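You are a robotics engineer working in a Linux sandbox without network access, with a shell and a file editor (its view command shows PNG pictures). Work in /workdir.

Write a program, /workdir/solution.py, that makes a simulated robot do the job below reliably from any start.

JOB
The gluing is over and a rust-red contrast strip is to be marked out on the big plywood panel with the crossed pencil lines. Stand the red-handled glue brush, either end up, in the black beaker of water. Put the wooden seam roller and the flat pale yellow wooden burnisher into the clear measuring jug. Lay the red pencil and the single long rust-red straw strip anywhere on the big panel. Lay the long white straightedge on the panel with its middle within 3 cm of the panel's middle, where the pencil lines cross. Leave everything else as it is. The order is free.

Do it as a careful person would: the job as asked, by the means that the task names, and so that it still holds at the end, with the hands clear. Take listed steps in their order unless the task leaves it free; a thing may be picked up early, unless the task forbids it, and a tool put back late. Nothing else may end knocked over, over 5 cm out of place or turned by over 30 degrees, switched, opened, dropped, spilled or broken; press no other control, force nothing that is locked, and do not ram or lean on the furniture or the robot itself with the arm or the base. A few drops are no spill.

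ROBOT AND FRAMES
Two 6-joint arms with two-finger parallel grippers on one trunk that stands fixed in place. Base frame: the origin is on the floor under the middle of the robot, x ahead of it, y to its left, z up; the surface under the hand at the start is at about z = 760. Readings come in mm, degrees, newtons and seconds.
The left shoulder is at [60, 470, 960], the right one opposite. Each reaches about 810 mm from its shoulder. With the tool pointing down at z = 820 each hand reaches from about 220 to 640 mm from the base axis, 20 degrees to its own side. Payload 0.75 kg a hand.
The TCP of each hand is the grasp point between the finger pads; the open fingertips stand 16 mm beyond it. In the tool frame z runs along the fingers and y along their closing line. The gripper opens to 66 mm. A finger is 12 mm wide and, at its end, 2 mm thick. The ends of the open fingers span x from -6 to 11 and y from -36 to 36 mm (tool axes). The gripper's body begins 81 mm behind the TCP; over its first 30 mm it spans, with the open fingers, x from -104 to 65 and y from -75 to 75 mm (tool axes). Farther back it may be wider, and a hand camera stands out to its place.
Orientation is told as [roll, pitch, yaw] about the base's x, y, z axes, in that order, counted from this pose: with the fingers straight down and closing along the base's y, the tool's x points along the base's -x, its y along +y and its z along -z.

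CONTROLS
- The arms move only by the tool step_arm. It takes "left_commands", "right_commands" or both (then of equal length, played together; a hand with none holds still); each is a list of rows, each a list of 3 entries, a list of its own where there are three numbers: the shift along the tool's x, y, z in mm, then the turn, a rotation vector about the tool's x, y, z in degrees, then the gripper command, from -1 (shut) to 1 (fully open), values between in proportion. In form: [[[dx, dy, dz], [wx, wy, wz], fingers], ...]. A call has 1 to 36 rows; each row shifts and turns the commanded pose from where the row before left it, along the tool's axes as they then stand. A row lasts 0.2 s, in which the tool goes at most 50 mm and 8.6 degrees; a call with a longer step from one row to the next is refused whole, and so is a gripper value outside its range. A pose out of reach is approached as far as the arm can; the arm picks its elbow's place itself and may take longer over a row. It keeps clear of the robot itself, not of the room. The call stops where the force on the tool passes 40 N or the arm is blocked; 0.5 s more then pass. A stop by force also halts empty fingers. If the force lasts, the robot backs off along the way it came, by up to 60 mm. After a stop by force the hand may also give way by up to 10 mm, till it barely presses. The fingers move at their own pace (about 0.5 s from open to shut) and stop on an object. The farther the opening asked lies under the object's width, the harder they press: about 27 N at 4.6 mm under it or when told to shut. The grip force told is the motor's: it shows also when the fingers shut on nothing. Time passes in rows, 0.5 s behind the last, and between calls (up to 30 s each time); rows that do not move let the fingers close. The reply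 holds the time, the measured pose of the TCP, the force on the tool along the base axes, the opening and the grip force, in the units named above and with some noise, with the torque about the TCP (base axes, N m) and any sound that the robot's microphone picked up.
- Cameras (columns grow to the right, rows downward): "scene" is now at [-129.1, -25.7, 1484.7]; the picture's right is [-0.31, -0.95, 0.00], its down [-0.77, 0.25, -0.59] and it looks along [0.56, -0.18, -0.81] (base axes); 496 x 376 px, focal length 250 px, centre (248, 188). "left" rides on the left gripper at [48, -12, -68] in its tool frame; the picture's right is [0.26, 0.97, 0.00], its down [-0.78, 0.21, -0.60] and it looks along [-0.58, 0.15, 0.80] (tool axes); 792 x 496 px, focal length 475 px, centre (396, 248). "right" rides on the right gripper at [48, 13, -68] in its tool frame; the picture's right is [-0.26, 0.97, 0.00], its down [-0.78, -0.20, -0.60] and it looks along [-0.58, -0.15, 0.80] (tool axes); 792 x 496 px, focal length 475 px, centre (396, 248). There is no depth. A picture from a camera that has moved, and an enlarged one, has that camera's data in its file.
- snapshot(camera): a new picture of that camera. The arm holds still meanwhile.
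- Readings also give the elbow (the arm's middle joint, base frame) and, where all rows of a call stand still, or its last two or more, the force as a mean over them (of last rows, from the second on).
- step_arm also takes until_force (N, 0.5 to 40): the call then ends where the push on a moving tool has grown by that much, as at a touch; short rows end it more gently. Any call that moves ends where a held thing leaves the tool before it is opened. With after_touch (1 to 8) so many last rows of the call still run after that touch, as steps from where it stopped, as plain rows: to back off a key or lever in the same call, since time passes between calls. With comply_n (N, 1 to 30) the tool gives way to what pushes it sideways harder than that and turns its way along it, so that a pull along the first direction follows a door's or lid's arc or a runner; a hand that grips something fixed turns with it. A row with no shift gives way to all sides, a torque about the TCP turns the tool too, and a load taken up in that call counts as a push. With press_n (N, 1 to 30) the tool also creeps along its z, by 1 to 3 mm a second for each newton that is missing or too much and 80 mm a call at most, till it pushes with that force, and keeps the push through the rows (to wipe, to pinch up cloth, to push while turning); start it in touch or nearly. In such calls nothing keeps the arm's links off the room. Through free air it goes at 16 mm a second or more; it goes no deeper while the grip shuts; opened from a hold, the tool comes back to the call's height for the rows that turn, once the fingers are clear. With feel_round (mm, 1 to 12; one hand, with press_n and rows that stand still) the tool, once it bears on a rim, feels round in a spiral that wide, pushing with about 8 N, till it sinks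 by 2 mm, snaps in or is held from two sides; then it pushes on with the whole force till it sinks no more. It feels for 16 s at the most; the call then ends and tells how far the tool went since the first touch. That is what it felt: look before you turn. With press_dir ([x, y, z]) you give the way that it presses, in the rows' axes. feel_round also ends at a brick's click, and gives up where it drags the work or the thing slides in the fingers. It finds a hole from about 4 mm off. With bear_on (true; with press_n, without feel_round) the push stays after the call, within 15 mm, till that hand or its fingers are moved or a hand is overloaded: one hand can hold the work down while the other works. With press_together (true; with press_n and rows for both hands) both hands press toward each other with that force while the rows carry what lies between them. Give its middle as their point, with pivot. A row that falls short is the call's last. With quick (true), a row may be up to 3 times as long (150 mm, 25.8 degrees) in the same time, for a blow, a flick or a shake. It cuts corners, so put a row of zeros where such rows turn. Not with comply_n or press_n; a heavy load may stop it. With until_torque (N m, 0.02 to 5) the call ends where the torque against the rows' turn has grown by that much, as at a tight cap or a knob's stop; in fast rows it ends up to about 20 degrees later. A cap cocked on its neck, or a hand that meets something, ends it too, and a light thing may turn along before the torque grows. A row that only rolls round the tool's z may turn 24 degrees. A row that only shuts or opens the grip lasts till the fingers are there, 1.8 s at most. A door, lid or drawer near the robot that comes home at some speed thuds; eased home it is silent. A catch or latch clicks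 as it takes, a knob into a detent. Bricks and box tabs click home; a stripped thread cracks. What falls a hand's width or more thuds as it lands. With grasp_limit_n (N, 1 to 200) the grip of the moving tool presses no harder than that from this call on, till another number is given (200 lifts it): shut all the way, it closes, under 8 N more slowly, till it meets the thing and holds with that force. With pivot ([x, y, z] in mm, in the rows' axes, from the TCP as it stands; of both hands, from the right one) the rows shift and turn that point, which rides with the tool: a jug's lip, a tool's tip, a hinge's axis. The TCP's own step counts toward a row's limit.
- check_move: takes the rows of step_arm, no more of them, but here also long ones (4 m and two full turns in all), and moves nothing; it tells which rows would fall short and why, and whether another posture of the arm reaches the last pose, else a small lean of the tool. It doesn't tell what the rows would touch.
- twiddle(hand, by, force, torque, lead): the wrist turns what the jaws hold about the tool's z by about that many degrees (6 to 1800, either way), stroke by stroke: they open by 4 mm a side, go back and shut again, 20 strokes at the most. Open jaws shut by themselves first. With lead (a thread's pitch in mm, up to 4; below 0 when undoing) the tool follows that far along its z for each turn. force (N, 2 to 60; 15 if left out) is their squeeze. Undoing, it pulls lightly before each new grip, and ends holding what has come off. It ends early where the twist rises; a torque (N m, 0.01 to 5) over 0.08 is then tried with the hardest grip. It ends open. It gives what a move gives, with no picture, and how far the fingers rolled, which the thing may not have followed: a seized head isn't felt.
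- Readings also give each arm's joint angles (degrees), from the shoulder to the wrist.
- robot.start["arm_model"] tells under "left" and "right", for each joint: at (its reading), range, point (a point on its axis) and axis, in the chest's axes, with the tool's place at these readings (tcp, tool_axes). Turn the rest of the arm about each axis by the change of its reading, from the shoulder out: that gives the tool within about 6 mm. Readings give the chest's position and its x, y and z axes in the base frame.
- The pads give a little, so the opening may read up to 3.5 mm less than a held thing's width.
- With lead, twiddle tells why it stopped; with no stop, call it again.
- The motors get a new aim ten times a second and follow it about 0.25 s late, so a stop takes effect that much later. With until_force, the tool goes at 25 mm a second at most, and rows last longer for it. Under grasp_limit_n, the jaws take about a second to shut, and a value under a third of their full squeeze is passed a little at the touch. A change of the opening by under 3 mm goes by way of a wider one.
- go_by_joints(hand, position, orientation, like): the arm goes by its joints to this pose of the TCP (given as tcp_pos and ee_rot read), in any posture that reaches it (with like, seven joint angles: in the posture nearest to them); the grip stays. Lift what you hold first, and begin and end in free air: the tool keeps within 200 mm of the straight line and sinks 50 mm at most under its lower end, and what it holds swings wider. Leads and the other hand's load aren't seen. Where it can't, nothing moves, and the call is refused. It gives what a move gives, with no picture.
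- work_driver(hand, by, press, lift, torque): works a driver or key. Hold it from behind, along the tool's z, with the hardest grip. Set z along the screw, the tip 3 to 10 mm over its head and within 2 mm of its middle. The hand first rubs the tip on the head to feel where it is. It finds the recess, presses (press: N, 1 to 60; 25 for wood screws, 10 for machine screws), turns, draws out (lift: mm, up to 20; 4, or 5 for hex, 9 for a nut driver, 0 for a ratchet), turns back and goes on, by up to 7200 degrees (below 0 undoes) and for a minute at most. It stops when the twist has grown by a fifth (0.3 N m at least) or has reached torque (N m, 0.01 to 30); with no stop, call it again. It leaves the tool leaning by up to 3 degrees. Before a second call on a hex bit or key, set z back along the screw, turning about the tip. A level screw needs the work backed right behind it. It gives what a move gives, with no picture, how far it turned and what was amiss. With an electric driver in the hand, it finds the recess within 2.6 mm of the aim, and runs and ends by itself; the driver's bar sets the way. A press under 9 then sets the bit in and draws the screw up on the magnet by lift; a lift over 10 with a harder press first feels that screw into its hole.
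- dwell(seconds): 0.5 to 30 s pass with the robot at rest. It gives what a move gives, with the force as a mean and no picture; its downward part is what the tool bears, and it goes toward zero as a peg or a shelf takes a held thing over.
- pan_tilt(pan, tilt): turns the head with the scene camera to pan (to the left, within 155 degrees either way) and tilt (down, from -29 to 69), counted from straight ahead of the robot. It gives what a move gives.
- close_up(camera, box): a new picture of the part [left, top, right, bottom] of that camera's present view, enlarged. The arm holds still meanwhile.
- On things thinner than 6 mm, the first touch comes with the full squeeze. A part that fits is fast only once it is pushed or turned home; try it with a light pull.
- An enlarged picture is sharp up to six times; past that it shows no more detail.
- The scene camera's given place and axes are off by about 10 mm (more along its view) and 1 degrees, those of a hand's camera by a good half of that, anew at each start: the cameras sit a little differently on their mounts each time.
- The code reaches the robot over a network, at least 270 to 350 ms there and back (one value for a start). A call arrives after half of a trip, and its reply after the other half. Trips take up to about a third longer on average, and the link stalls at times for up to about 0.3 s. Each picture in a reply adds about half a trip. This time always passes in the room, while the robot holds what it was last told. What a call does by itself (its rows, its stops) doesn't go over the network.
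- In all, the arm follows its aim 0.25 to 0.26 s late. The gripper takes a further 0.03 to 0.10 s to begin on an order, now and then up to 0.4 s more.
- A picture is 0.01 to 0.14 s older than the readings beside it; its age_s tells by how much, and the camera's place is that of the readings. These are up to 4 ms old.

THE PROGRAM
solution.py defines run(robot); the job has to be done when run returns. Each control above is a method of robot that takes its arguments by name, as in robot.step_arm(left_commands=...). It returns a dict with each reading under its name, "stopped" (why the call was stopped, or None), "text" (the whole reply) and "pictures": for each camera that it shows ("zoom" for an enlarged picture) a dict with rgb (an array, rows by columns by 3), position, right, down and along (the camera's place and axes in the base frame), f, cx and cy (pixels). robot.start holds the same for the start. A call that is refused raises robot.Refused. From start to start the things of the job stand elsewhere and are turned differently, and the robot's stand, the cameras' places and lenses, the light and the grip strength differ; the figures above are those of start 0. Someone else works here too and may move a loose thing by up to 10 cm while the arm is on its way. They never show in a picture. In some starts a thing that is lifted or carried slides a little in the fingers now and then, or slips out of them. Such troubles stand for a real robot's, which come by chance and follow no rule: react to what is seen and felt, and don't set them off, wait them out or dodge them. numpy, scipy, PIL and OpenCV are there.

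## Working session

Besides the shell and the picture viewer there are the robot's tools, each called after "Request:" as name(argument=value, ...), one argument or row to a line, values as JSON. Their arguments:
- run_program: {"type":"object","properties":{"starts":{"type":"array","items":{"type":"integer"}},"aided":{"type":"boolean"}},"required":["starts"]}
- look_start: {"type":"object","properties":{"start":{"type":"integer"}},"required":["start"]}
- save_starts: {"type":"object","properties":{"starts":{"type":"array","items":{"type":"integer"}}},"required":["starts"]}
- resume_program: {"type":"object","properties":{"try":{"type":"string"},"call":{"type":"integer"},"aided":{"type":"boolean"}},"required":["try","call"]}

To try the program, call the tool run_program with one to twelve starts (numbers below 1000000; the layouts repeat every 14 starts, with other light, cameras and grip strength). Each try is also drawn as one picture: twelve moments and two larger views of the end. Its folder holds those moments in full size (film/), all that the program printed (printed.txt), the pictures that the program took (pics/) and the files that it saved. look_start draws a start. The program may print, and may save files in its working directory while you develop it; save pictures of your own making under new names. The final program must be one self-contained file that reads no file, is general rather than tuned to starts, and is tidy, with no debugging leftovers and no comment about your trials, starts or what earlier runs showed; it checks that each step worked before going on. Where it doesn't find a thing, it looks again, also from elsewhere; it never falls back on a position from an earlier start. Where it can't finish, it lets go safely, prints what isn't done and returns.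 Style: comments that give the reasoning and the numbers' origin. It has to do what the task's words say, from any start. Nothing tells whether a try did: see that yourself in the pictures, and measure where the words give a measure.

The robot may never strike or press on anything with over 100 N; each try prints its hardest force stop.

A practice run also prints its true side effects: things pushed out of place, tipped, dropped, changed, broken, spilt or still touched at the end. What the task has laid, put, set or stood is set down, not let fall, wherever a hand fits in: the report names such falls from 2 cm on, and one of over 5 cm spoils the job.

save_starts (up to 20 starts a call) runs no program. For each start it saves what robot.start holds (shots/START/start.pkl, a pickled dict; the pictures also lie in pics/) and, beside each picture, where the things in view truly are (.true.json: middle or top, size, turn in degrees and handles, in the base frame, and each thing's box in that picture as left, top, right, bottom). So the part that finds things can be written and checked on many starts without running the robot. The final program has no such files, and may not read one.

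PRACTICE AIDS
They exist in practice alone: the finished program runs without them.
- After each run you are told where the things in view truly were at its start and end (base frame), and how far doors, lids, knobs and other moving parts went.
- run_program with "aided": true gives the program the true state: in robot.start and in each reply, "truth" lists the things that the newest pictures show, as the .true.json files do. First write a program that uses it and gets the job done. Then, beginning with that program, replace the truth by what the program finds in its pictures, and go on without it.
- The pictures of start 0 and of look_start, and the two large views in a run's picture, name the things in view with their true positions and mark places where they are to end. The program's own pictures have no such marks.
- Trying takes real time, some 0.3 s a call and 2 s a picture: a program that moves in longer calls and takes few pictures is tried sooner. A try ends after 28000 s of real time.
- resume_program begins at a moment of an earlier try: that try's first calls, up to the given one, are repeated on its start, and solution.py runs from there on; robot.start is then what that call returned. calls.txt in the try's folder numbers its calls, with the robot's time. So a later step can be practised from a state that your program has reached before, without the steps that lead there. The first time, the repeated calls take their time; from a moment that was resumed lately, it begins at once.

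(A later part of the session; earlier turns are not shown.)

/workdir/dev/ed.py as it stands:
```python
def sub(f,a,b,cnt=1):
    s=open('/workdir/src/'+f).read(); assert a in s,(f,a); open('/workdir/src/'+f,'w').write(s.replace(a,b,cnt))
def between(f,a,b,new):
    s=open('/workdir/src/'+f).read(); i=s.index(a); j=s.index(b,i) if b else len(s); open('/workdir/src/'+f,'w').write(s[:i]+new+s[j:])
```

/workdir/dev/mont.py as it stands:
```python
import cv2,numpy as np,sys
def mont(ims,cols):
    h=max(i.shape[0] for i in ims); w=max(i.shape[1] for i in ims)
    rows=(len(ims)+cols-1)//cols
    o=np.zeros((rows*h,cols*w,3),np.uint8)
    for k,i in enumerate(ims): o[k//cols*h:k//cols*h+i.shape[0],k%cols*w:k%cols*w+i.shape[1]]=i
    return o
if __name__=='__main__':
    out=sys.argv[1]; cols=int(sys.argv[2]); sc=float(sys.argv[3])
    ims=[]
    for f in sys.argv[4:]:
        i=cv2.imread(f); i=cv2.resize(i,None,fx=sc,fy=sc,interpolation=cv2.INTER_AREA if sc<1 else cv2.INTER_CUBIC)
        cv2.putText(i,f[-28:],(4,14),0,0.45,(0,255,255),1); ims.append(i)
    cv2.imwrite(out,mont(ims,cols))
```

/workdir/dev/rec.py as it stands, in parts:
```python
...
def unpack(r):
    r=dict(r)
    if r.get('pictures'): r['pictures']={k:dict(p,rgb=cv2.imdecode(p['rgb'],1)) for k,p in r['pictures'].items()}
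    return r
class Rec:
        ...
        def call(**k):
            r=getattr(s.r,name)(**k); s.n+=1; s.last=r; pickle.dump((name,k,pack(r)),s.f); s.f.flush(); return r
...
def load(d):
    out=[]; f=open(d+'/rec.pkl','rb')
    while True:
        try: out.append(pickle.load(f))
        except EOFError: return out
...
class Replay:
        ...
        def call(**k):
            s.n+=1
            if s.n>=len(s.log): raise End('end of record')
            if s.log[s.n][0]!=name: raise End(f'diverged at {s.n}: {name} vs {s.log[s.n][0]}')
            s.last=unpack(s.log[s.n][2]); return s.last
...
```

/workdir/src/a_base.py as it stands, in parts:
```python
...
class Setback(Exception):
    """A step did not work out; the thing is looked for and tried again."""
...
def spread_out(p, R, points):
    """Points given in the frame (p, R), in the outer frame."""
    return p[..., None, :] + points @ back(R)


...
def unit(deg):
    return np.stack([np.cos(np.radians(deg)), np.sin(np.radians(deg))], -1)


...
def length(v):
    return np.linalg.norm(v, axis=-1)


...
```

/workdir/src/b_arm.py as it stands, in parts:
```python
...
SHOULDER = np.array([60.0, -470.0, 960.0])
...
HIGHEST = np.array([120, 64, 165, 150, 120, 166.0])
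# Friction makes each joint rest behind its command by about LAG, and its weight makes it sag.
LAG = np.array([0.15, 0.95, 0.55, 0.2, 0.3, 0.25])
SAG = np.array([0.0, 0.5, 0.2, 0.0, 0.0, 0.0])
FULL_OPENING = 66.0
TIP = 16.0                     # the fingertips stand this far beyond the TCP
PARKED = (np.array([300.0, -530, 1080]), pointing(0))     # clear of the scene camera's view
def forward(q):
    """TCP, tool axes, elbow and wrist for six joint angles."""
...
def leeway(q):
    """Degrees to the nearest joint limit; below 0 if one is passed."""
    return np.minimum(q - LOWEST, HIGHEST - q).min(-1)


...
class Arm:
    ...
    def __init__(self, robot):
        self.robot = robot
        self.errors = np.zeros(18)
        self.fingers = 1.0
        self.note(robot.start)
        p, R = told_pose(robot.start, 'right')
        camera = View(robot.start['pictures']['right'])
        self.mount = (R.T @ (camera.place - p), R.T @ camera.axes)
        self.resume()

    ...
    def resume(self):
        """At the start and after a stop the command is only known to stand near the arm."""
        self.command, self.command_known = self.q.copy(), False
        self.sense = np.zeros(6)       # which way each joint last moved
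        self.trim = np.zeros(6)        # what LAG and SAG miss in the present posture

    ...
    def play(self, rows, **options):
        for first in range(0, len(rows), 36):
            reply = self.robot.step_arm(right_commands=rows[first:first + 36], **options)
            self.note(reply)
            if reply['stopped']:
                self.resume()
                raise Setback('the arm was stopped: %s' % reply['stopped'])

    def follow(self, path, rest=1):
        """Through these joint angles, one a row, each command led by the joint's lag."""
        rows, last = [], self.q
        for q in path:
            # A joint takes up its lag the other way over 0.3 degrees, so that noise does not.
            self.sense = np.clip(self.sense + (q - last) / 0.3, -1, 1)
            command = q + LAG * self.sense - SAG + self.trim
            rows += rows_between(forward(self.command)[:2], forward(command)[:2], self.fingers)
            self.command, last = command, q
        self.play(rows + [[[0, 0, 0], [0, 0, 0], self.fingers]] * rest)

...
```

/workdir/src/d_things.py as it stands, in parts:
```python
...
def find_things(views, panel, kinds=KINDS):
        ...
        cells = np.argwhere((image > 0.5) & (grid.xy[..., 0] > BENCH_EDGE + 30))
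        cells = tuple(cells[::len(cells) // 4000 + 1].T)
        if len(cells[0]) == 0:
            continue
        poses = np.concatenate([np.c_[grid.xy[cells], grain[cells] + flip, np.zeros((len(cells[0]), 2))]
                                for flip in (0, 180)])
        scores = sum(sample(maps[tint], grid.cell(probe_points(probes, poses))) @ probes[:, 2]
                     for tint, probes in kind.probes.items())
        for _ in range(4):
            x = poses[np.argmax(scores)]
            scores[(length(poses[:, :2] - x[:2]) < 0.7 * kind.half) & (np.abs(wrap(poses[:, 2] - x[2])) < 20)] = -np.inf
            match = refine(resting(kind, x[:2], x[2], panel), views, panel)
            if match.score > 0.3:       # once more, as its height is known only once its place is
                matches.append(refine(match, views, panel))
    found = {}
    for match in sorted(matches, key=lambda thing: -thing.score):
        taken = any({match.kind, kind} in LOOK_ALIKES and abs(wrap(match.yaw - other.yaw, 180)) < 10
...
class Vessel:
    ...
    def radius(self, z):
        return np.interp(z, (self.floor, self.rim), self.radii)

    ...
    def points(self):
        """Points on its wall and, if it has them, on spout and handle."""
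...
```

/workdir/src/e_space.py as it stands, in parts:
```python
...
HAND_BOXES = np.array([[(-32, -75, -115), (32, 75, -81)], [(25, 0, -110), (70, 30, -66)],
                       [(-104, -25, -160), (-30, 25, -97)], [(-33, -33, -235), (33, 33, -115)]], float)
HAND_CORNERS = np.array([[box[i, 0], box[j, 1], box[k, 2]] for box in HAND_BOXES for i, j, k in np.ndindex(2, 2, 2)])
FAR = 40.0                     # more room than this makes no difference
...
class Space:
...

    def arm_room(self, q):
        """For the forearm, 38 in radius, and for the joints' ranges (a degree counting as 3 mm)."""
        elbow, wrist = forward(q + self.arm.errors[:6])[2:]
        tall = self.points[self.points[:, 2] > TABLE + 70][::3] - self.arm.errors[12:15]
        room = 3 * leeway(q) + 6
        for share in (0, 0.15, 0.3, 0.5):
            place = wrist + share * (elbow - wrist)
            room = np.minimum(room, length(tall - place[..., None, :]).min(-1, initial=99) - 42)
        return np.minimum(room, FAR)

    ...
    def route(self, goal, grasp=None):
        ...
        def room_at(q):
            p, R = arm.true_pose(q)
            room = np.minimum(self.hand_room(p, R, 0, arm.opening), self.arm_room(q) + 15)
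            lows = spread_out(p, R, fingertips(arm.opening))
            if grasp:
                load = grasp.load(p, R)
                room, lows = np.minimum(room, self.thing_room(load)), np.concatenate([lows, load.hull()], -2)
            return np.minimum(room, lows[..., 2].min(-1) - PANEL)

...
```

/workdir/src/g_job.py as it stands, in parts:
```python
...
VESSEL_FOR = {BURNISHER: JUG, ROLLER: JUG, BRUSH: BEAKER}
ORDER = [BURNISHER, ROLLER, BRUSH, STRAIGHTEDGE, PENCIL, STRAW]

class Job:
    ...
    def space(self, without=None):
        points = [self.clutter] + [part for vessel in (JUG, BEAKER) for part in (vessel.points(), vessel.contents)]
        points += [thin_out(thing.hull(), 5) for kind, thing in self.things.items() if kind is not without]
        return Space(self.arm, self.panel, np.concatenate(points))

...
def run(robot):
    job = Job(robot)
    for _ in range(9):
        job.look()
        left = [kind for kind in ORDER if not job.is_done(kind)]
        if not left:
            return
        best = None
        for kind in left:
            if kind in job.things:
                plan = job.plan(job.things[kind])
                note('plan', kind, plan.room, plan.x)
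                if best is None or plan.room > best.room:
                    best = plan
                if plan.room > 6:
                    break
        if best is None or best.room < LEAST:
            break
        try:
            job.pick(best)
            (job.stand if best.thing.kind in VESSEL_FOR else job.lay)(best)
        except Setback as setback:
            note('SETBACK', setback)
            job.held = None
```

View /workdir/view/a.png

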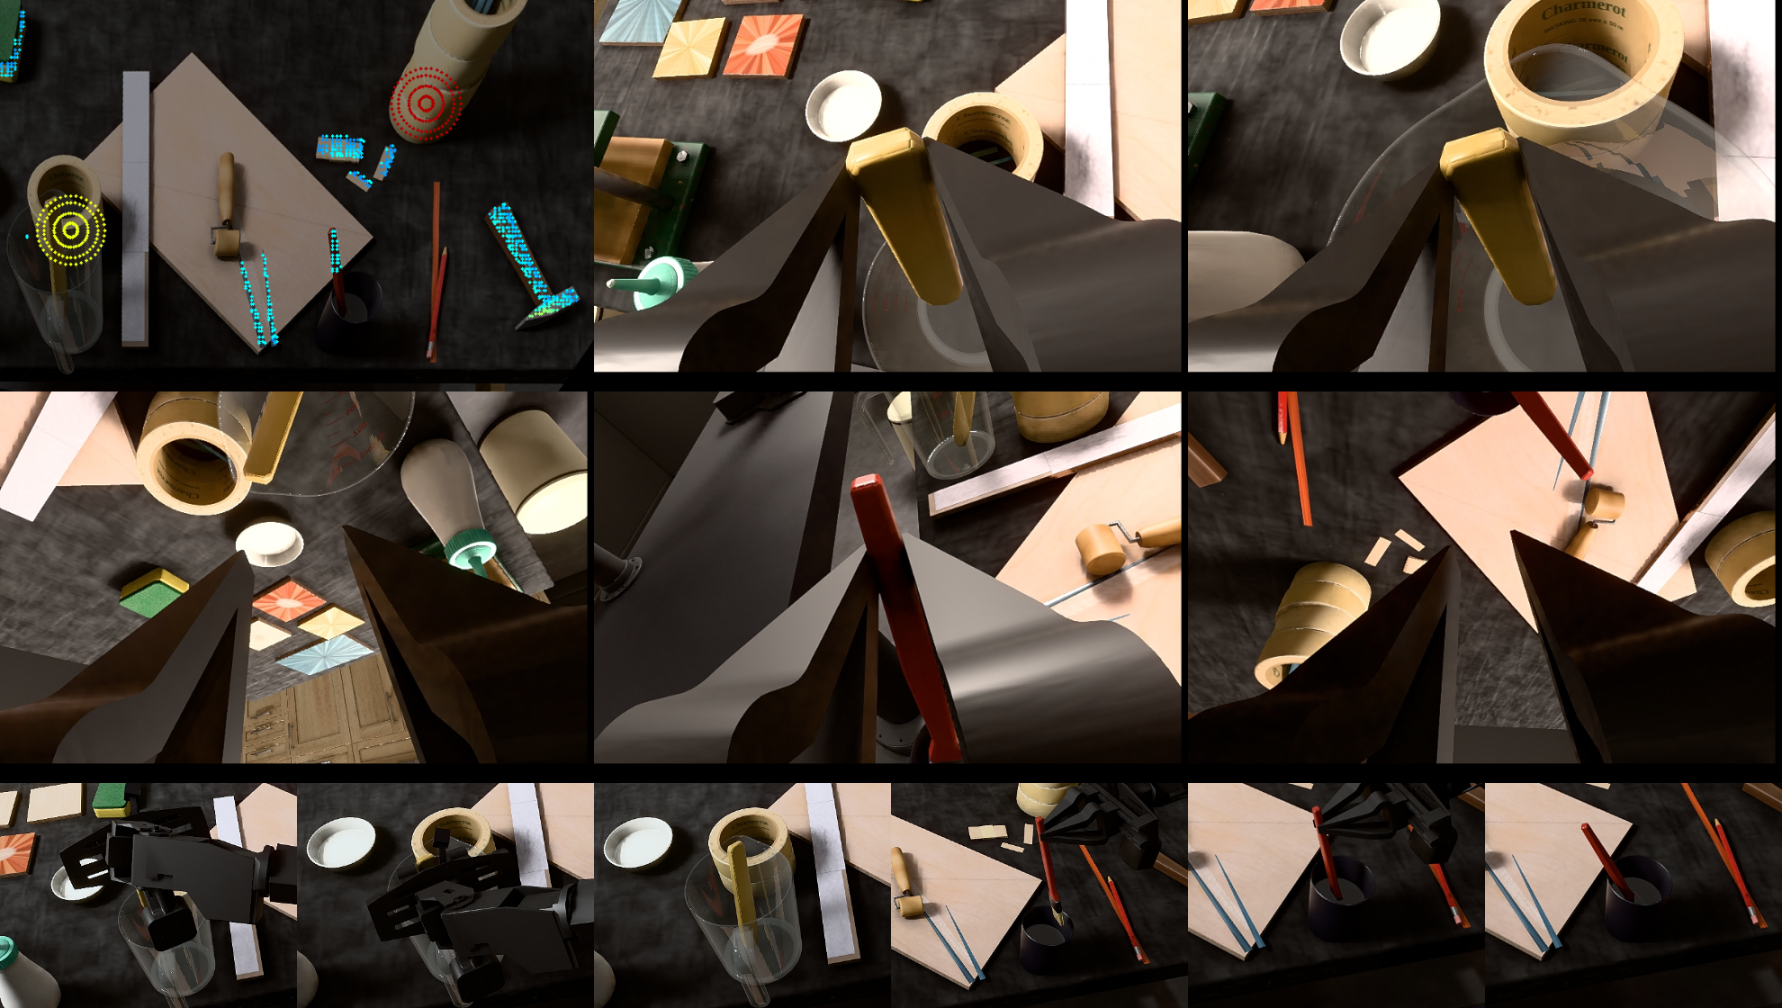

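```bash
cd /workdir/dev; python - <<'E'
from ed import *
f='b_arm.py'
between(f,"# Friction makes each joint","FULL_OPENING",'''# Friction makes each joint rest behind its command by about LAG, and its weight makes it sag.
# At the shoulder both grow with the reach, by the second row for each 300 mm. From the readings.
LAG = np.array([[0.15, 0.55, 0.35, 0.22, 0.22, 0.2], [0, 0.5, 0, 0, 0, 0]])
SAG = np.array([[0.0, 0.1, 0.5, 0.0, 0.0, 0.0], [0, 1.1, 0, 0, 0, 0]])
''')
sub(f,'''            command = q + LAG * self.sense - SAG + self.trim
''','''            tcp, _, elbow, wrist = forward(q)
            reach = [1, (0.45 * elbow + 0.35 * wrist + 0.2 * tcp - SHOULDER)[:2] @ unit(q[0]) / 300]
            command = q + (reach @ LAG) * self.sense - reach @ SAG + self.trim
''')
sub(f,'''                raise Setback('the arm was stopped: %s' % reply['stopped'])
''','''                raise Setback('the arm was stopped: %s' % reply['stopped'])
            if 'right hand out of reach' in reply['text']:
                self.resume()
                self.caution += 10
                raise Setback('the arm could not get there')
''')
sub(f,'''        self.fingers = 1.0
''','''        self.fingers = 1.0
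        self.caution = 0.0             # extra distance to keep from the robot's own body
''')
f='e_space.py'
sub(f,"HAND_CORNERS = np.array([[box[i, 0], box[j, 1], box[k, 2]] for box in HAND_BOXES for i, j, k in np.ndindex(2, 2, 2)])",
"""HAND_CORNERS = np.array([low + (high - low) * (i, j, k / 2) for low, high in HAND_BOXES for i, j, k in np.ndindex(2, 2, 3)])
# The robot keeps its hand from its own stand's front edge (x, z) and from the arm's foot; found with check_move.
STAND_EDGE, FOOT_RADIUS = (152.0, 876.0), 122.0""")
between(f,"    def arm_room","        for share in",'''    def arm_room(self, q):
        """For the joints (a degree counting as 3 mm), from the robot's body, and for the forearm, 38 in radius."""
        corners = spread_out(*forward(q)[:2], HAND_CORNERS)
        body = np.minimum((corners[..., ::2] - STAND_EDGE).max(-1), length(corners[..., :2] - SHOULDER[:2]) - FOOT_RADIUS)
        room = np.minimum(3 * leeway(q) + 6, body.min(-1) - self.arm.caution)
        elbow, wrist = forward(q + self.arm.errors[:6])[2:]
        tall = self.points[self.points[:, 2] > TABLE + 70][::3] - self.arm.errors[12:15]
''')
sub(f,"self.arm_room(q) + 15)","self.arm_room(q) + 10)")
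f='g_job.py'
sub(f,"ORDER = [BURNISHER, ROLLER, BRUSH, STRAIGHTEDGE, PENCIL, STRAW]","ORDER = [PENCIL, STRAW]")
sub(f,"if kind is not without]","if kind not in (without, STRAW)]")
sub(f,"for _ in range(9)","for _ in range(4)")
E
```

```text
(no output)
```

Request:
run_program(
  starts=[50],
  aided=true,
)

```text
start 50: the program ran to its end; ended at 192 s after 110 calls; force stops 1, the hardest at 40 N; side effects: none; picture: runs/012_start50/film.png
truly, at the start (base frame, mm): red glue brush middle [452.0, -200.0, 773.0], turned -178.0 degrees; black mixing beaker middle [350.0, -320.0, 803.0], turned 90.0 degrees; wooden seam roller middle [541.0, -144.0, 782.0], turned 90.0 degrees; measuring jug middle [355.0, 90.0, 832.0], turned 180.0 degrees; boxwood burnisher middle [469.0, -103.0, 773.0], turned -3.0 degrees; pencil middle [474.0, -428.0, 764.0], turned 20.0 degrees; pencilled plywood panel middle [549.0, -151.0, 765.0], turned 135.0 degrees; rust stock straw middle [450.0, -480.0, 760.0], its own corners [[590.0, -479.0, 760.0], [310.0, -472.0, 760.0], [310.0, -481.0, 760.0], [590.0, -488.0, 760.0]], 100% lying open; white straightedge middle [529.0, -37.0, 773.0], turned 90.0 degrees; press hand wheel middle [441.0, 585.0, 1016.0], turned to 0.0 degrees (shut 0.0, open 2088.0); mint nozzle cap middle [350.0, 300.0, 919.0], turned 90.0 degrees; press platen middle [435.0, 585.0, 858.0], slid to 0.0 (shut 0.0, open 58.0); white glue bottle middle [350.0, 300.0, 833.0], turned 90.0 degrees; trimmed straw wedge middle [404.0, -217.0, 769.0], its own corners [[478.0, -207.0, 769.0], [329.0, -222.0, 769.0], [330.0, -231.0, 769.0], [478.0, -208.0, 769.0]], 100% lying open; seam roller wheel middle [475.0, -150.0, 784.0], turned to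 -2.9 degrees (shut 0.0, open 360.0); white glue dish middle [570.0, 250.0, 774.0], turned 90.0 degrees
truly, at the end (base frame, mm): red glue brush middle [452.0, -200.0, 773.0], turned -178.0 degrees; black mixing beaker middle [350.0, -320.0, 803.0], turned 90.0 degrees; wooden seam roller middle [541.0, -144.0, 782.0], turned 90.0 degrees; measuring jug middle [355.0, 90.0, 832.0], turned 180.0 degrees; boxwood burnisher middle [470.0, -103.0, 773.0], turned -3.0 degrees; pencil middle [525.0, -255.0, 773.0], turned 22.0 degrees; pencilled plywood panel middle [549.0, -151.0, 765.0], turned 135.0 degrees; rust stock straw middle [531.0, -218.0, 774.0], its own corners [[663.0, -175.0, 778.0], [395.0, -247.0, 777.0], [395.0, -251.0, 769.0], [663.0, -175.0, 769.0]], 100% lying open; white straightedge middle [529.0, -37.0, 773.0], turned 90.0 degrees; press hand wheel middle [441.0, 585.0, 1016.0], turned to 0.0 degrees (shut 0.0, open 2088.0); mint nozzle cap middle [350.0, 300.0, 919.0], turned 90.0 degrees; press platen middle [435.0, 585.0, 858.0], slid to 0.0 (shut 0.0, open 58.0); white glue bottle middle [350.0, 300.0, 833.0], turned 90.0 degrees; small hammer middle [454.0, -605.0, 771.0], turned 28.0 degrees; white glue dish middle [570.0, 250.0, 774.0], turned 90.0 degrees; golden straw coaster middle [675.0, 530.0, 765.0], turned 92.0 degrees
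truly, parts that move: press hand wheel turns from 0 (shut) to 2088 (open) degrees: 0 at the start, 0 to 0 on the way, 0 at the end; press platen slides from 0 (shut) to 58 (open) mm: 0 at the start, 0 to 0 on the way, 0 at the end; seam roller wheel turns from 0 (shut) to 360 (open) degrees: -2.9 at the start, -2.9 to -2.9 on the way, -2.9 at the end
```

```bash
cd /workdir; cat runs/012_start50/notes.txt; python - <<'E'
import sys; sys.path.insert(0,'/workdir/dev')
import rec
L=rec.load('runs/012_start50')
for i,(n,k,r) in enumerate(L):
    if i>62 and n=='step_arm':
        t=next((t for t in r.get('truth',[]) if 'rust' in t['name']),None)
        print(i,r['right_tcp_pos'],r['right_ft_force'],r['right_opening'],r['stopped'] or '',t and t['centre'],t and [c[2] for c in t.get('corners',t.get('own_corners',[]))])
print(t)
print([i for i,l in enumerate(L) if l[0]=='snapshot' and i>38])
E
```

```text
39 plan pencil 14.0 [0.03 -0.25 -0.08 0.00 -21 -104 2.4]
43 seen pencil 0.97 [-3.1 0.27 0.00] -0.01
44 miss 14 [-0.57 0.13 -0.70]
45 miss 6 [-3.3 -0.29 -2.2]
46 miss 0 [0.22 0.26 0.05]
48 grip 6.0 7.6
49 lifted 6.0
55 miss 25 [1.7 0.63 0.66]
56 miss 10 [-1.5 0.15 -0.04]
57 miss 0 [-1.3 0.02 0.76]
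66 plan straw 5.8 [1.1 0.22 -0.37 0.00 -1.5 -70 24]
70 seen straw 0.98 [-0.27 -0.25 0.00] 0.01
71 miss 14 [-0.57 0.42 0.27]
72 miss 6 [-0.87 0.34 -0.81]
73 press 5 [-1.1 0.14 6.3]
75 SETBACK the arm was stopped: stopped in row 1 (right hand): the force on the tool passed its limit at 40 N (the readings are from after the stop); the commanded pose is now the measured one
83 plan straw 5.9 [0.36 -0.53 -0.32 0.00 -12.7 -74 21]
87 seen straw 0.36 [0.62 3.3 0.00] 3.0
88 miss 14 [0.32 0.41 -0.28]
89 miss 6 [0.02 0.43 0.54]
90 press 5 [-1.4 0.23 6.3]
92 grip 1.3 9.0
93 lifted 1.4
99 miss 25 [1.7 1.5 0.39]
100 miss 10 [-0.64 -0.47 -0.15]
101 miss 0 [0.44 -0.47 2.1]
67 [303.2, -535.1, 1077.9] [-1.2, 0.7, -0.5] 21.1  [450.0, -480.0, 760.0] [760.0, 760.0, 760.0, 760.0]
68 [455.8, -480.7, 820.6] [1.5, -1.1, 5.5] 21.1  [450.0, -480.0, 760.0] [760.0, 760.0, 760.0, 760.0]
69 [456.0, -480.7, 810.3] [5.0, -0.2, 5.9] 21.1  [450.0, -480.0, 760.0] [760.0, 760.0, 760.0, 760.0]
71 [454.3, -480.4, 788.7] [4.0, -1.2, 5.9] 21.1  [450.0, -480.0, 760.0] [760.0, 760.0, 760.0, 760.0]
72 [454.0, -480.5, 779.6] [0.4, 0.8, 5.5] 21.1  [450.0, -480.0, 760.0] [760.0, 760.0, 760.0, 760.0]
73 [453.8, -480.7, 775.7] [-14.7, 0.6, 20.8] 21.0  [450.0, -480.0, 760.0] [760.0, 760.0, 760.0, 760.0]
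75 [455.0, -484.3, 775.7] [2.2, -2.6, 2.0] 16.0 stopped in row 1 (right hand): the force on the tool passed its limit at 40 N (the readings are from after the stop); the commanded pose is now the measured one [452.0, -474.0, 765.0] [760.0, 770.0, 761.0, 769.0]
77 [307.1, -533.4, 1078.9] [1.1, 1.6, -9.7] 0.0  [451.0, -480.0, 765.0] [760.0, 760.0, 769.0, 768.0]
84 [306.7, -534.2, 1082.6] [-0.9, -0.2, -0.5] 21.0  [451.0, -480.0, 765.0] [760.0, 760.0, 769.0, 768.0]
85 [462.9, -491.6, 819.7] [-2.6, -0.5, 5.4] 21.0  [451.0, -480.0, 765.0] [760.0, 760.0, 769.0, 768.0]
86 [461.4, -491.8, 810.6] [4.5, -1.0, 5.9] 21.0  [451.0, -480.0, 765.0] [760.0, 760.0, 769.0, 768.0]
88 [460.4, -488.0, 788.2] [4.3, -0.8, 5.8] 21.0  [451.0, -480.0, 765.0] [760.0, 760.0, 769.0, 768.0]
89 [460.1, -488.0, 781.0] [4.8, -0.9, 6.1] 21.0  [451.0, -480.0, 765.0] [760.0, 760.0, 769.0, 768.0]
90 [458.7, -488.2, 775.8] [-5.5, -0.1, 21.2] 21.0  [451.0, -480.0, 765.0] [760.0, 760.0, 769.0, 768.0]
92 [459.3, -488.2, 775.5] [-6.6, -0.5, 19.6] 1.3  [451.0, -483.0, 767.0] [768.0, 769.0, 760.0, 769.0]
93 [460.0, -487.8, 817.8] [-3.2, 0.0, -9.6] 1.4  [453.0, -477.0, 806.0] [799.0, 801.0, 810.0, 806.0]
96 [542.4, -223.0, 829.1] [6.2, 2.7, 5.4] 1.4  [531.0, -212.0, 816.0] [814.0, 807.0, 814.0, 823.0]
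99 [542.0, -223.0, 809.8] [4.9, 2.6, 5.3] 1.4  [531.0, -212.0, 797.0] [795.0, 788.0, 795.0, 804.0]
100 [539.7, -224.9, 794.3] [3.6, 0.7, 5.2] 1.4  [528.0, -214.0, 782.0] [781.0, 774.0, 778.0, 787.0]
101 [540.8, -224.9, 785.5] [1.3, -1.0, 10.4] 1.4  [530.0, -214.0, 774.0] [776.0, 769.0, 771.0, 780.0]
102 [540.8, -224.8, 785.7] [-5.8, -3.3, 0.0] 17.2  [530.0, -218.0, 774.0] [777.0, 769.0, 769.0, 778.0]
103 [539.3, -224.8, 830.1] [-0.6, -0.3, -8.5] 17.2  [531.0, -218.0, 774.0] [777.0, 769.0, 769.0, 778.0]
104 [305.8, -535.8, 1079.6] [11.6, -1.7, 6.1] 17.2  [531.0, -218.0, 774.0] [777.0, 769.0, 769.0, 778.0]
{'name': 'rust stock straw', 'centre': [531.0, -218.0, 774.0], 'corners': [[395.0, -247.0, 777.0], [395.0, -251.0, 769.0], [663.0, -175.0, 769.0], [663.0, -175.0, 778.0]], 'top_z': 779.0, 'own_corners': [[663.0, -175.0, 778.0], [395.0, -247.0, 777.0], [395.0, -251.0, 769.0], [663.0, -175.0, 769.0]], 'lies_open': 1.0}
[43, 47, 50, 53, 70, 74, 87, 91, 94, 97]
```

```bash
cd /workdir; cat > dev/pics.py <<'E'
"""python pics.py run cols scale call..."""
import sys; sys.path.insert(0,'/workdir/dev')
import rec,cv2,numpy as np
from mont import mont
L=rec.load(sys.argv[1]); sc=float(sys.argv[3]); ims=[]
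for i in map(int,sys.argv[4:]):
    p=list(rec.unpack(L[i][2])['pictures'].values())[0]; im=np.ascontiguousarray(p['rgb'][...,::-1]); k=sc*496/im.shape[0]
    im=cv2.resize(im,None,fx=k,fy=k,interpolation=cv2.INTER_AREA if k<1 else cv2.INTER_CUBIC); cv2.putText(im,str(i),(4,16),0,.6,(0,255,255),1); ims.append(im)
cv2.imwrite('/workdir/view/a.png',mont(ims,int(sys.argv[2])))
E
python dev/pics.py runs/012_start50 3 0.75 74 87 91 94 95 109
```

```text
(no output)
```

View /workdir/view/a.png

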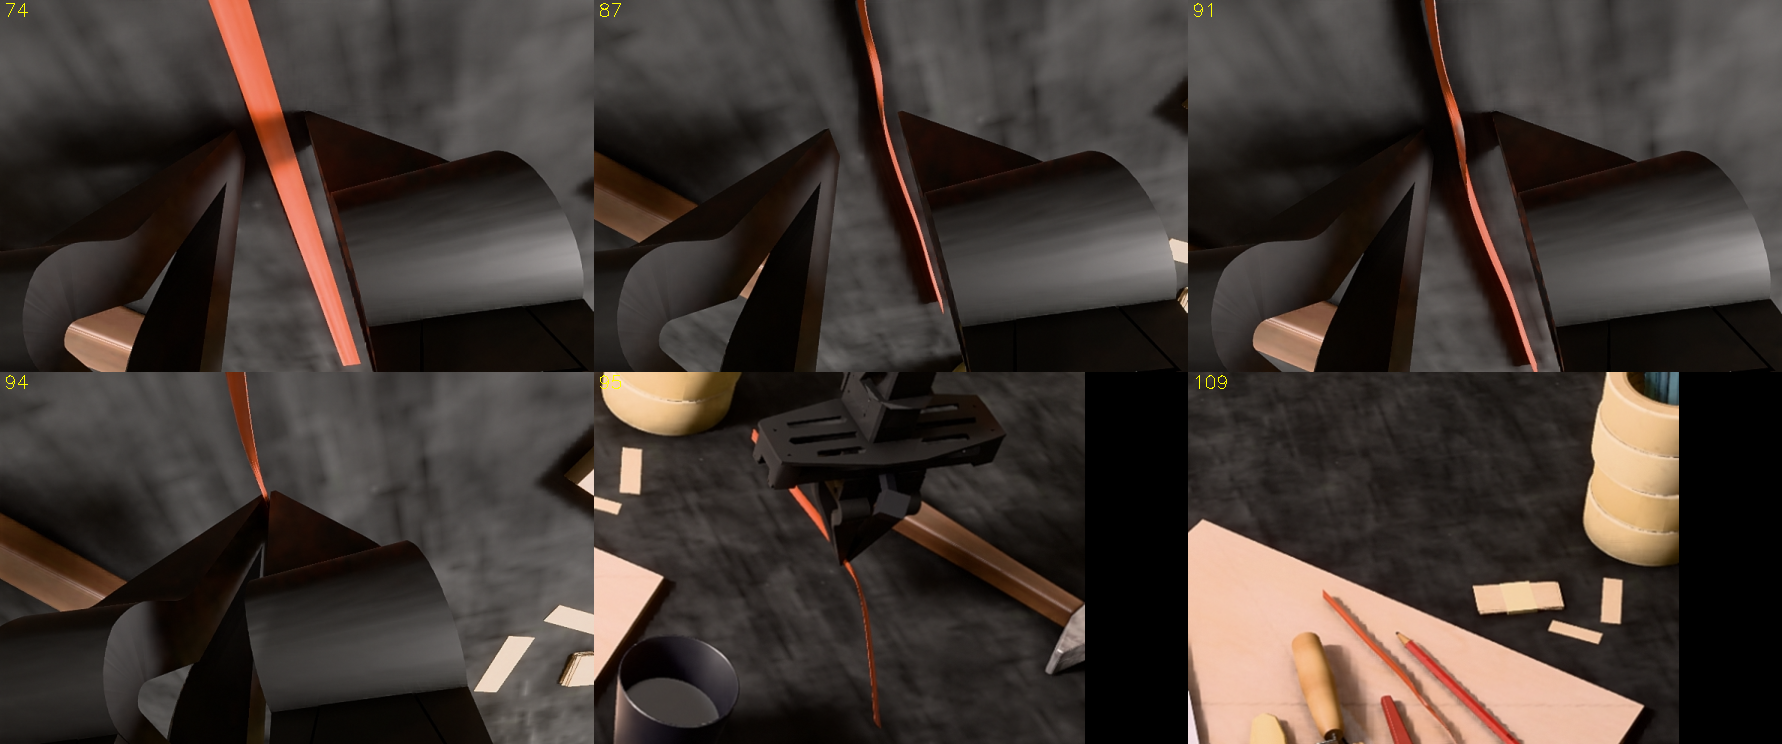

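```bash
cd /workdir; cat >> dev/rec.py <<'E'
class Hybrid:
    """replays the first n calls of a record, then goes live (and records the whole)"""
    def __init__(s,robot,d,n):
        s.old=Replay(d); s.live=robot; s.upto=n; s.start=s.old.start; s.Refused=robot.Refused
    def __getattr__(s,name):
        return getattr(s.old if s.old.n<s.upto else s.live,name)
E
cat > dev/x1.py <<'E'
import sys; sys.path.insert(0,'/workdir/dev')
import rec,numpy as np
from scipy.spatial.transform import Rotation
def go(robot,mode):
    r=robot.start
    R=Rotation.from_euler('xyz',r['right_ee_rot'],degrees=True).as_matrix()@np.diag([-1.,1,-1]); up=R.T@[0,0,1]; g=[21/33-1]
    def mv(d,n=1,rest=2,**k):
        r=robot.step_arm(right_commands=[[(up*d/n).tolist(),[0,0,0],g[0]]]*n+[[[0,0,0],[0,0,0],g[0]]]*rest,**k)
        t=next(t for t in r['truth'] if 'rust' in t['name'])
        print(d,r['right_tcp_pos'][2],r['right_ft_force'],r['right_opening'],r['right_finger_force'],r['stopped'] and r['stopped'][:60],t['centre'],[int(c[2]) for c in t['corners']],t['top_z']); return r
    f0=r['right_ft_force'][2]
    for i in range(8):
        if mv(-1.5)['right_ft_force'][2]>f0+3: break
    if mode=='limit': g[0]=-1; mv(0,grasp_limit_n=2)
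    else: g[0]=mode/33-1; mv(0)
    robot.snapshot(camera='right')
    mv(70,5); robot.snapshot(camera='right'); robot.close_up(camera='scene',box=[290,110,400,193])
    mv(-68,5); g[0]=-.4; mv(0); mv(70,4); robot.snapshot(camera='right')
E
cat > solution.py <<'E'
import sys; sys.path.insert(0,'/workdir/dev')
import x1
def run(robot): x1.go(robot,'limit')
E
```

```text
(no output)
```

Request:
resume_program(
  try="012_start50",
  call=72,
  aided=true,
)

```text
start 50: the program ran to its end; ended at 150 s after 13 calls; force stops 0; side effects: none; picture: runs/013_start50/film.png
truly, at the start (base frame, mm): red glue brush middle [452.0, -200.0, 773.0], turned -178.0 degrees; black mixing beaker middle [350.0, -320.0, 803.0], turned 90.0 degrees; wooden seam roller middle [541.0, -144.0, 782.0], turned 90.0 degrees; measuring jug middle [355.0, 90.0, 832.0], turned 180.0 degrees; boxwood burnisher middle [469.0, -103.0, 773.0], turned -3.0 degrees; pencil middle [474.0, -428.0, 764.0], turned 20.0 degrees; pencilled plywood panel middle [549.0, -151.0, 765.0], turned 135.0 degrees; rust stock straw middle [450.0, -480.0, 760.0], its own corners [[590.0, -479.0, 760.0], [310.0, -472.0, 760.0], [310.0, -481.0, 760.0], [590.0, -488.0, 760.0]], 100% lying open; white straightedge middle [529.0, -37.0, 773.0], turned 90.0 degrees; press hand wheel middle [441.0, 585.0, 1016.0], turned to 0.0 degrees (shut 0.0, open 2088.0); mint nozzle cap middle [350.0, 300.0, 919.0], turned 90.0 degrees; press platen middle [435.0, 585.0, 858.0], slid to 0.0 (shut 0.0, open 58.0); white glue bottle middle [350.0, 300.0, 833.0], turned 90.0 degrees; trimmed straw wedge middle [404.0, -217.0, 769.0], its own corners [[478.0, -207.0, 769.0], [329.0, -222.0, 769.0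], [330.0, -231.0, 769.0], [478.0, -208.0, 769.0]], 100% lying open; seam roller wheel middle [475.0, -150.0, 784.0], turned to -2.9 degrees (shut 0.0, open 360.0); white glue dish middle [570.0, 250.0, 774.0], turned 90.0 degrees
truly, at the end (base frame, mm): red glue brush middle [452.0, -200.0, 773.0], turned -178.0 degrees; black mixing beaker middle [350.0, -320.0, 803.0], turned 90.0 degrees; wooden seam roller middle [541.0, -144.0, 782.0], turned 90.0 degrees; measuring jug middle [355.0, 90.0, 832.0], turned 180.0 degrees; boxwood burnisher middle [470.0, -103.0, 773.0], turned -3.0 degrees; pencil middle [525.0, -255.0, 773.0], turned 22.0 degrees; pencilled plywood panel middle [549.0, -151.0, 765.0], turned 135.0 degrees; rust stock straw middle [451.0, -482.0, 764.0], its own corners [[591.0, -487.0, 760.0], [312.0, -472.0, 760.0], [312.0, -481.0, 763.0], [590.0, -496.0, 760.0]], 100% lying open; white straightedge middle [529.0, -37.0, 773.0], turned 90.0 degrees; press hand wheel middle [441.0, 585.0, 1016.0], turned to 0.0 degrees (shut 0.0, open 2088.0); small hammer middle [454.0, -605.0, 771.0], turned 28.0 degrees; veneer slip middle [590.0, -360.0, 760.0], turned 145.0 degrees; veneer slip middle [618.0, -400.0, 760.0], turned 68.0 degrees; mint nozzle cap middle [350.0, 300.0, 919.0], turned 90.0 degrees; veneer glue spreader middle [636.0, -328.0, 762.0], turned 82.0 degrees; masking tape roll middle [699.0, -462.0, 814.0], turned -130.0 degrees
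truly, parts that move: press hand wheel turns from 0 (shut) to 2088 (open) degrees: 0 at the start, 0 to 0 on the way, 0 at the end; press platen slides from 0 (shut) to 58 (open) mm: 0 at the start, 0 to 0 on the way, 0 at the end; seam roller wheel turns from 0 (shut) to 360 (open) degrees: -2.9 at the start, -2.9 to -2.9 on the way, -2.9 at the end
-1.5 778.0 [-3.9, 0.5, 5.5] 21.1 0.0 None [450.0, -480.0, 760.0] [760, 760, 760, 760] 761.0
-1.5 777.3 [-1.2, 0.0, 5.4] 21.1 0.1 None [450.0, -480.0, 760.0] [760, 760, 760, 760] 761.0
-1.5 775.9 [1.5, -1.0, 7.5] 21.1 0.3 None [450.0, -480.0, 760.0] [760, 760, 760, 760] 761.0
-1.5 775.8 [-2.3, -1.1, 9.4] 21.2 0.3 None [450.0, -480.0, 760.0] [760, 760, 760, 760] 761.0
0 775.7 [-6.5, 0.6, 8.4] 1.9 2.9 None [450.0, -481.0, 761.0] [760, 760, 760, 760] 765.0
70 828.1 [-1.9, 1.6, -9.9] 1.8 2.8 None [441.0, -481.0, 806.0] [797, 787, 786, 798] 819.0
-68 777.3 [4.2, -1.4, 5.6] 1.8 3.0 None [451.0, -482.0, 762.0] [760, 760, 760, 760] 767.0
0 777.2 [-3.2, 1.3, -1.0] 20.1 0.0 None [451.0, -482.0, 764.0] [762, 760, 760, 760] 769.0
70 830.6 [-2.6, 0.0, -8.7] 20.1 0.0 None [451.0, -482.0, 764.0] [763, 760, 760, 760] 769.0
```

```bash
cd /workdir; python dev/mont.py view/a.png 4 0.6 runs/013_start50/pics/*_{right,zoom}.png; ls runs/013_start50/pics | grep png; sed -i "s/'limit'/7.5/" solution.py
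```

```text
096_right.png
098_right.png
100_zoom.png
104_right.png
```

View /workdir/view/a.png

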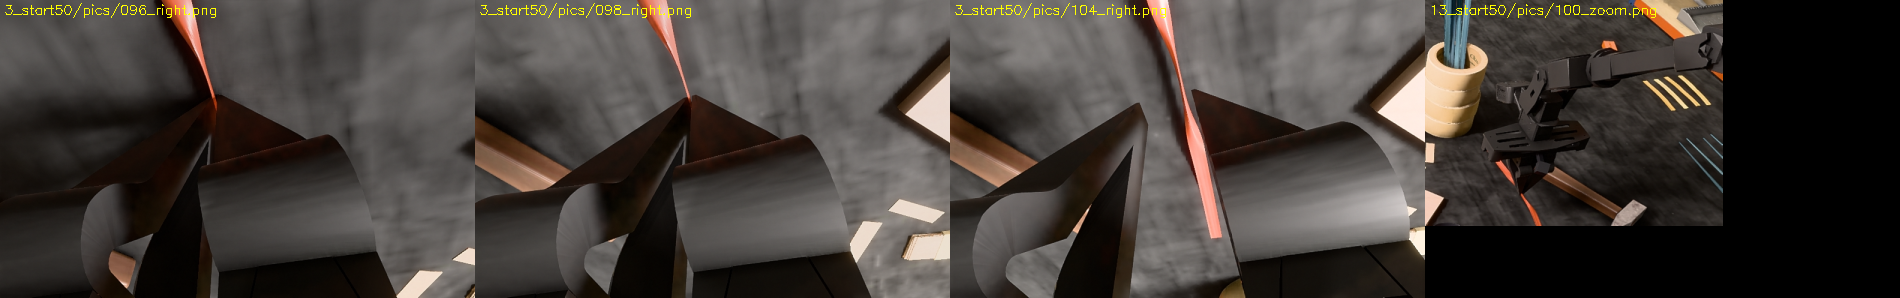

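Request:
resume_program(
  try="012_start50",
  call=72,
  aided=true,
)

```text
start 50: the program ran to its end; ended at 146 s after 13 calls; force stops 1, the hardest at 55 N; side effects: none; picture: runs/014_start50/film.png
truly, at the start (base frame, mm): red glue brush middle [452.0, -200.0, 773.0], turned -178.0 degrees; black mixing beaker middle [350.0, -320.0, 803.0], turned 90.0 degrees; wooden seam roller middle [541.0, -144.0, 782.0], turned 90.0 degrees; measuring jug middle [355.0, 90.0, 832.0], turned 180.0 degrees; boxwood burnisher middle [469.0, -103.0, 773.0], turned -3.0 degrees; pencil middle [474.0, -428.0, 764.0], turned 20.0 degrees; pencilled plywood panel middle [549.0, -151.0, 765.0], turned 135.0 degrees; rust stock straw middle [450.0, -480.0, 760.0], its own corners [[590.0, -479.0, 760.0], [310.0, -472.0, 760.0], [310.0, -481.0, 760.0], [590.0, -488.0, 760.0]], 100% lying open; white straightedge middle [529.0, -37.0, 773.0], turned 90.0 degrees; press hand wheel middle [441.0, 585.0, 1016.0], turned to 0.0 degrees (shut 0.0, open 2088.0); mint nozzle cap middle [350.0, 300.0, 919.0], turned 90.0 degrees; press platen middle [435.0, 585.0, 858.0], slid to 0.0 (shut 0.0, open 58.0); white glue bottle middle [350.0, 300.0, 833.0], turned 90.0 degrees; trimmed straw wedge middle [404.0, -217.0, 769.0], its own corners [[478.0, -207.0, 769.0], [329.0, -222.0, 769.0], [330.0, -231.0, 769.0], [478.0, -208.0, 769.0]], 100% lying open; seam roller wheel middle [475.0, -150.0, 784.0], turned to -2.9 degrees (shut 0.0, open 360.0); white glue dish middle [570.0, 250.0, 774.0], turned 90.0 degrees
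truly, at the end (base frame, mm): red glue brush middle [452.0, -200.0, 773.0], turned -178.0 degrees; black mixing beaker middle [350.0, -320.0, 803.0], turned 90.0 degrees; wooden seam roller middle [541.0, -144.0, 782.0], turned 90.0 degrees; measuring jug middle [355.0, 90.0, 832.0], turned 180.0 degrees; boxwood burnisher middle [470.0, -103.0, 773.0], turned -3.0 degrees; pencil middle [525.0, -255.0, 773.0], turned 22.0 degrees; pencilled plywood panel middle [549.0, -151.0, 765.0], turned 135.0 degrees; rust stock straw middle [448.0, -480.0, 762.0], its own corners [[588.0, -484.0, 760.0], [309.0, -468.0, 760.0], [308.0, -476.0, 763.0], [587.0, -493.0, 760.0]], 100% lying open; white straightedge middle [529.0, -37.0, 773.0], turned 90.0 degrees; press hand wheel middle [441.0, 585.0, 1016.0], turned to 0.0 degrees (shut 0.0, open 2088.0); small hammer middle [454.0, -605.0, 771.0], turned 28.0 degrees; veneer slip middle [590.0, -360.0, 760.0], turned 145.0 degrees; veneer slip middle [618.0, -400.0, 760.0], turned 68.0 degrees; mint nozzle cap middle [350.0, 300.0, 919.0], turned 90.0 degrees; masking tape roll middle [699.0, -462.0, 814.0], turned -130.0 degrees; veneer glue spreader middle [636.0, -328.0, 762.0], turned 82.0 degrees
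truly, parts that move: press hand wheel turns from 0 (shut) to 2088 (open) degrees: 0 at the start, 0 to 0 on the way, 0 at the end; press platen slides from 0 (shut) to 58 (open) mm: 0 at the start, 0 to 0 on the way, 0 at the end; seam roller wheel turns from 0 (shut) to 360 (open) degrees: -2.9 at the start, -2.9 to -2.9 on the way, -2.9 at the end
-1.5 778.0 [-3.9, 0.5, 5.5] 21.1 0.0 None [450.0, -480.0, 760.0] [760, 760, 760, 760] 761.0
-1.5 777.3 [-1.2, 0.0, 5.4] 21.1 0.1 None [450.0, -480.0, 760.0] [760, 760, 760, 760] 761.0
-1.5 775.9 [1.5, -1.0, 7.5] 21.1 0.3 None [450.0, -480.0, 760.0] [760, 760, 760, 760] 761.0
-1.5 775.8 [-2.3, -1.1, 9.4] 21.2 0.3 None [450.0, -480.0, 760.0] [760, 760, 760, 760] 761.0
0 775.8 [3.3, -0.9, 10.1] 8.4 3.0 None [450.0, -479.0, 761.0] [760, 761, 764, 760] 764.0
70 783.5 [-1.3, 0.1, 4.6] 7.2 0.8 stopped in row 3 (right hand): the held thing left the tool; [447.0, -479.0, 765.0] [760, 760, 764, 760] 772.0
-68 775.6 [-8.5, 0.3, 1.9] 7.2 0.3 stopped in row 4 (right hand): the force on the tool passed  [448.0, -480.0, 761.0] [760, 761, 764, 760] 764.0
0 776.1 [-0.6, -0.7, -0.1] 20.3 0.1 None [448.0, -480.0, 762.0] [763, 760, 760, 760] 767.0
70 835.2 [-2.9, -0.7, -9.5] 20.3 0.1 None [448.0, -480.0, 762.0] [763, 760, 760, 760] 767.0
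```

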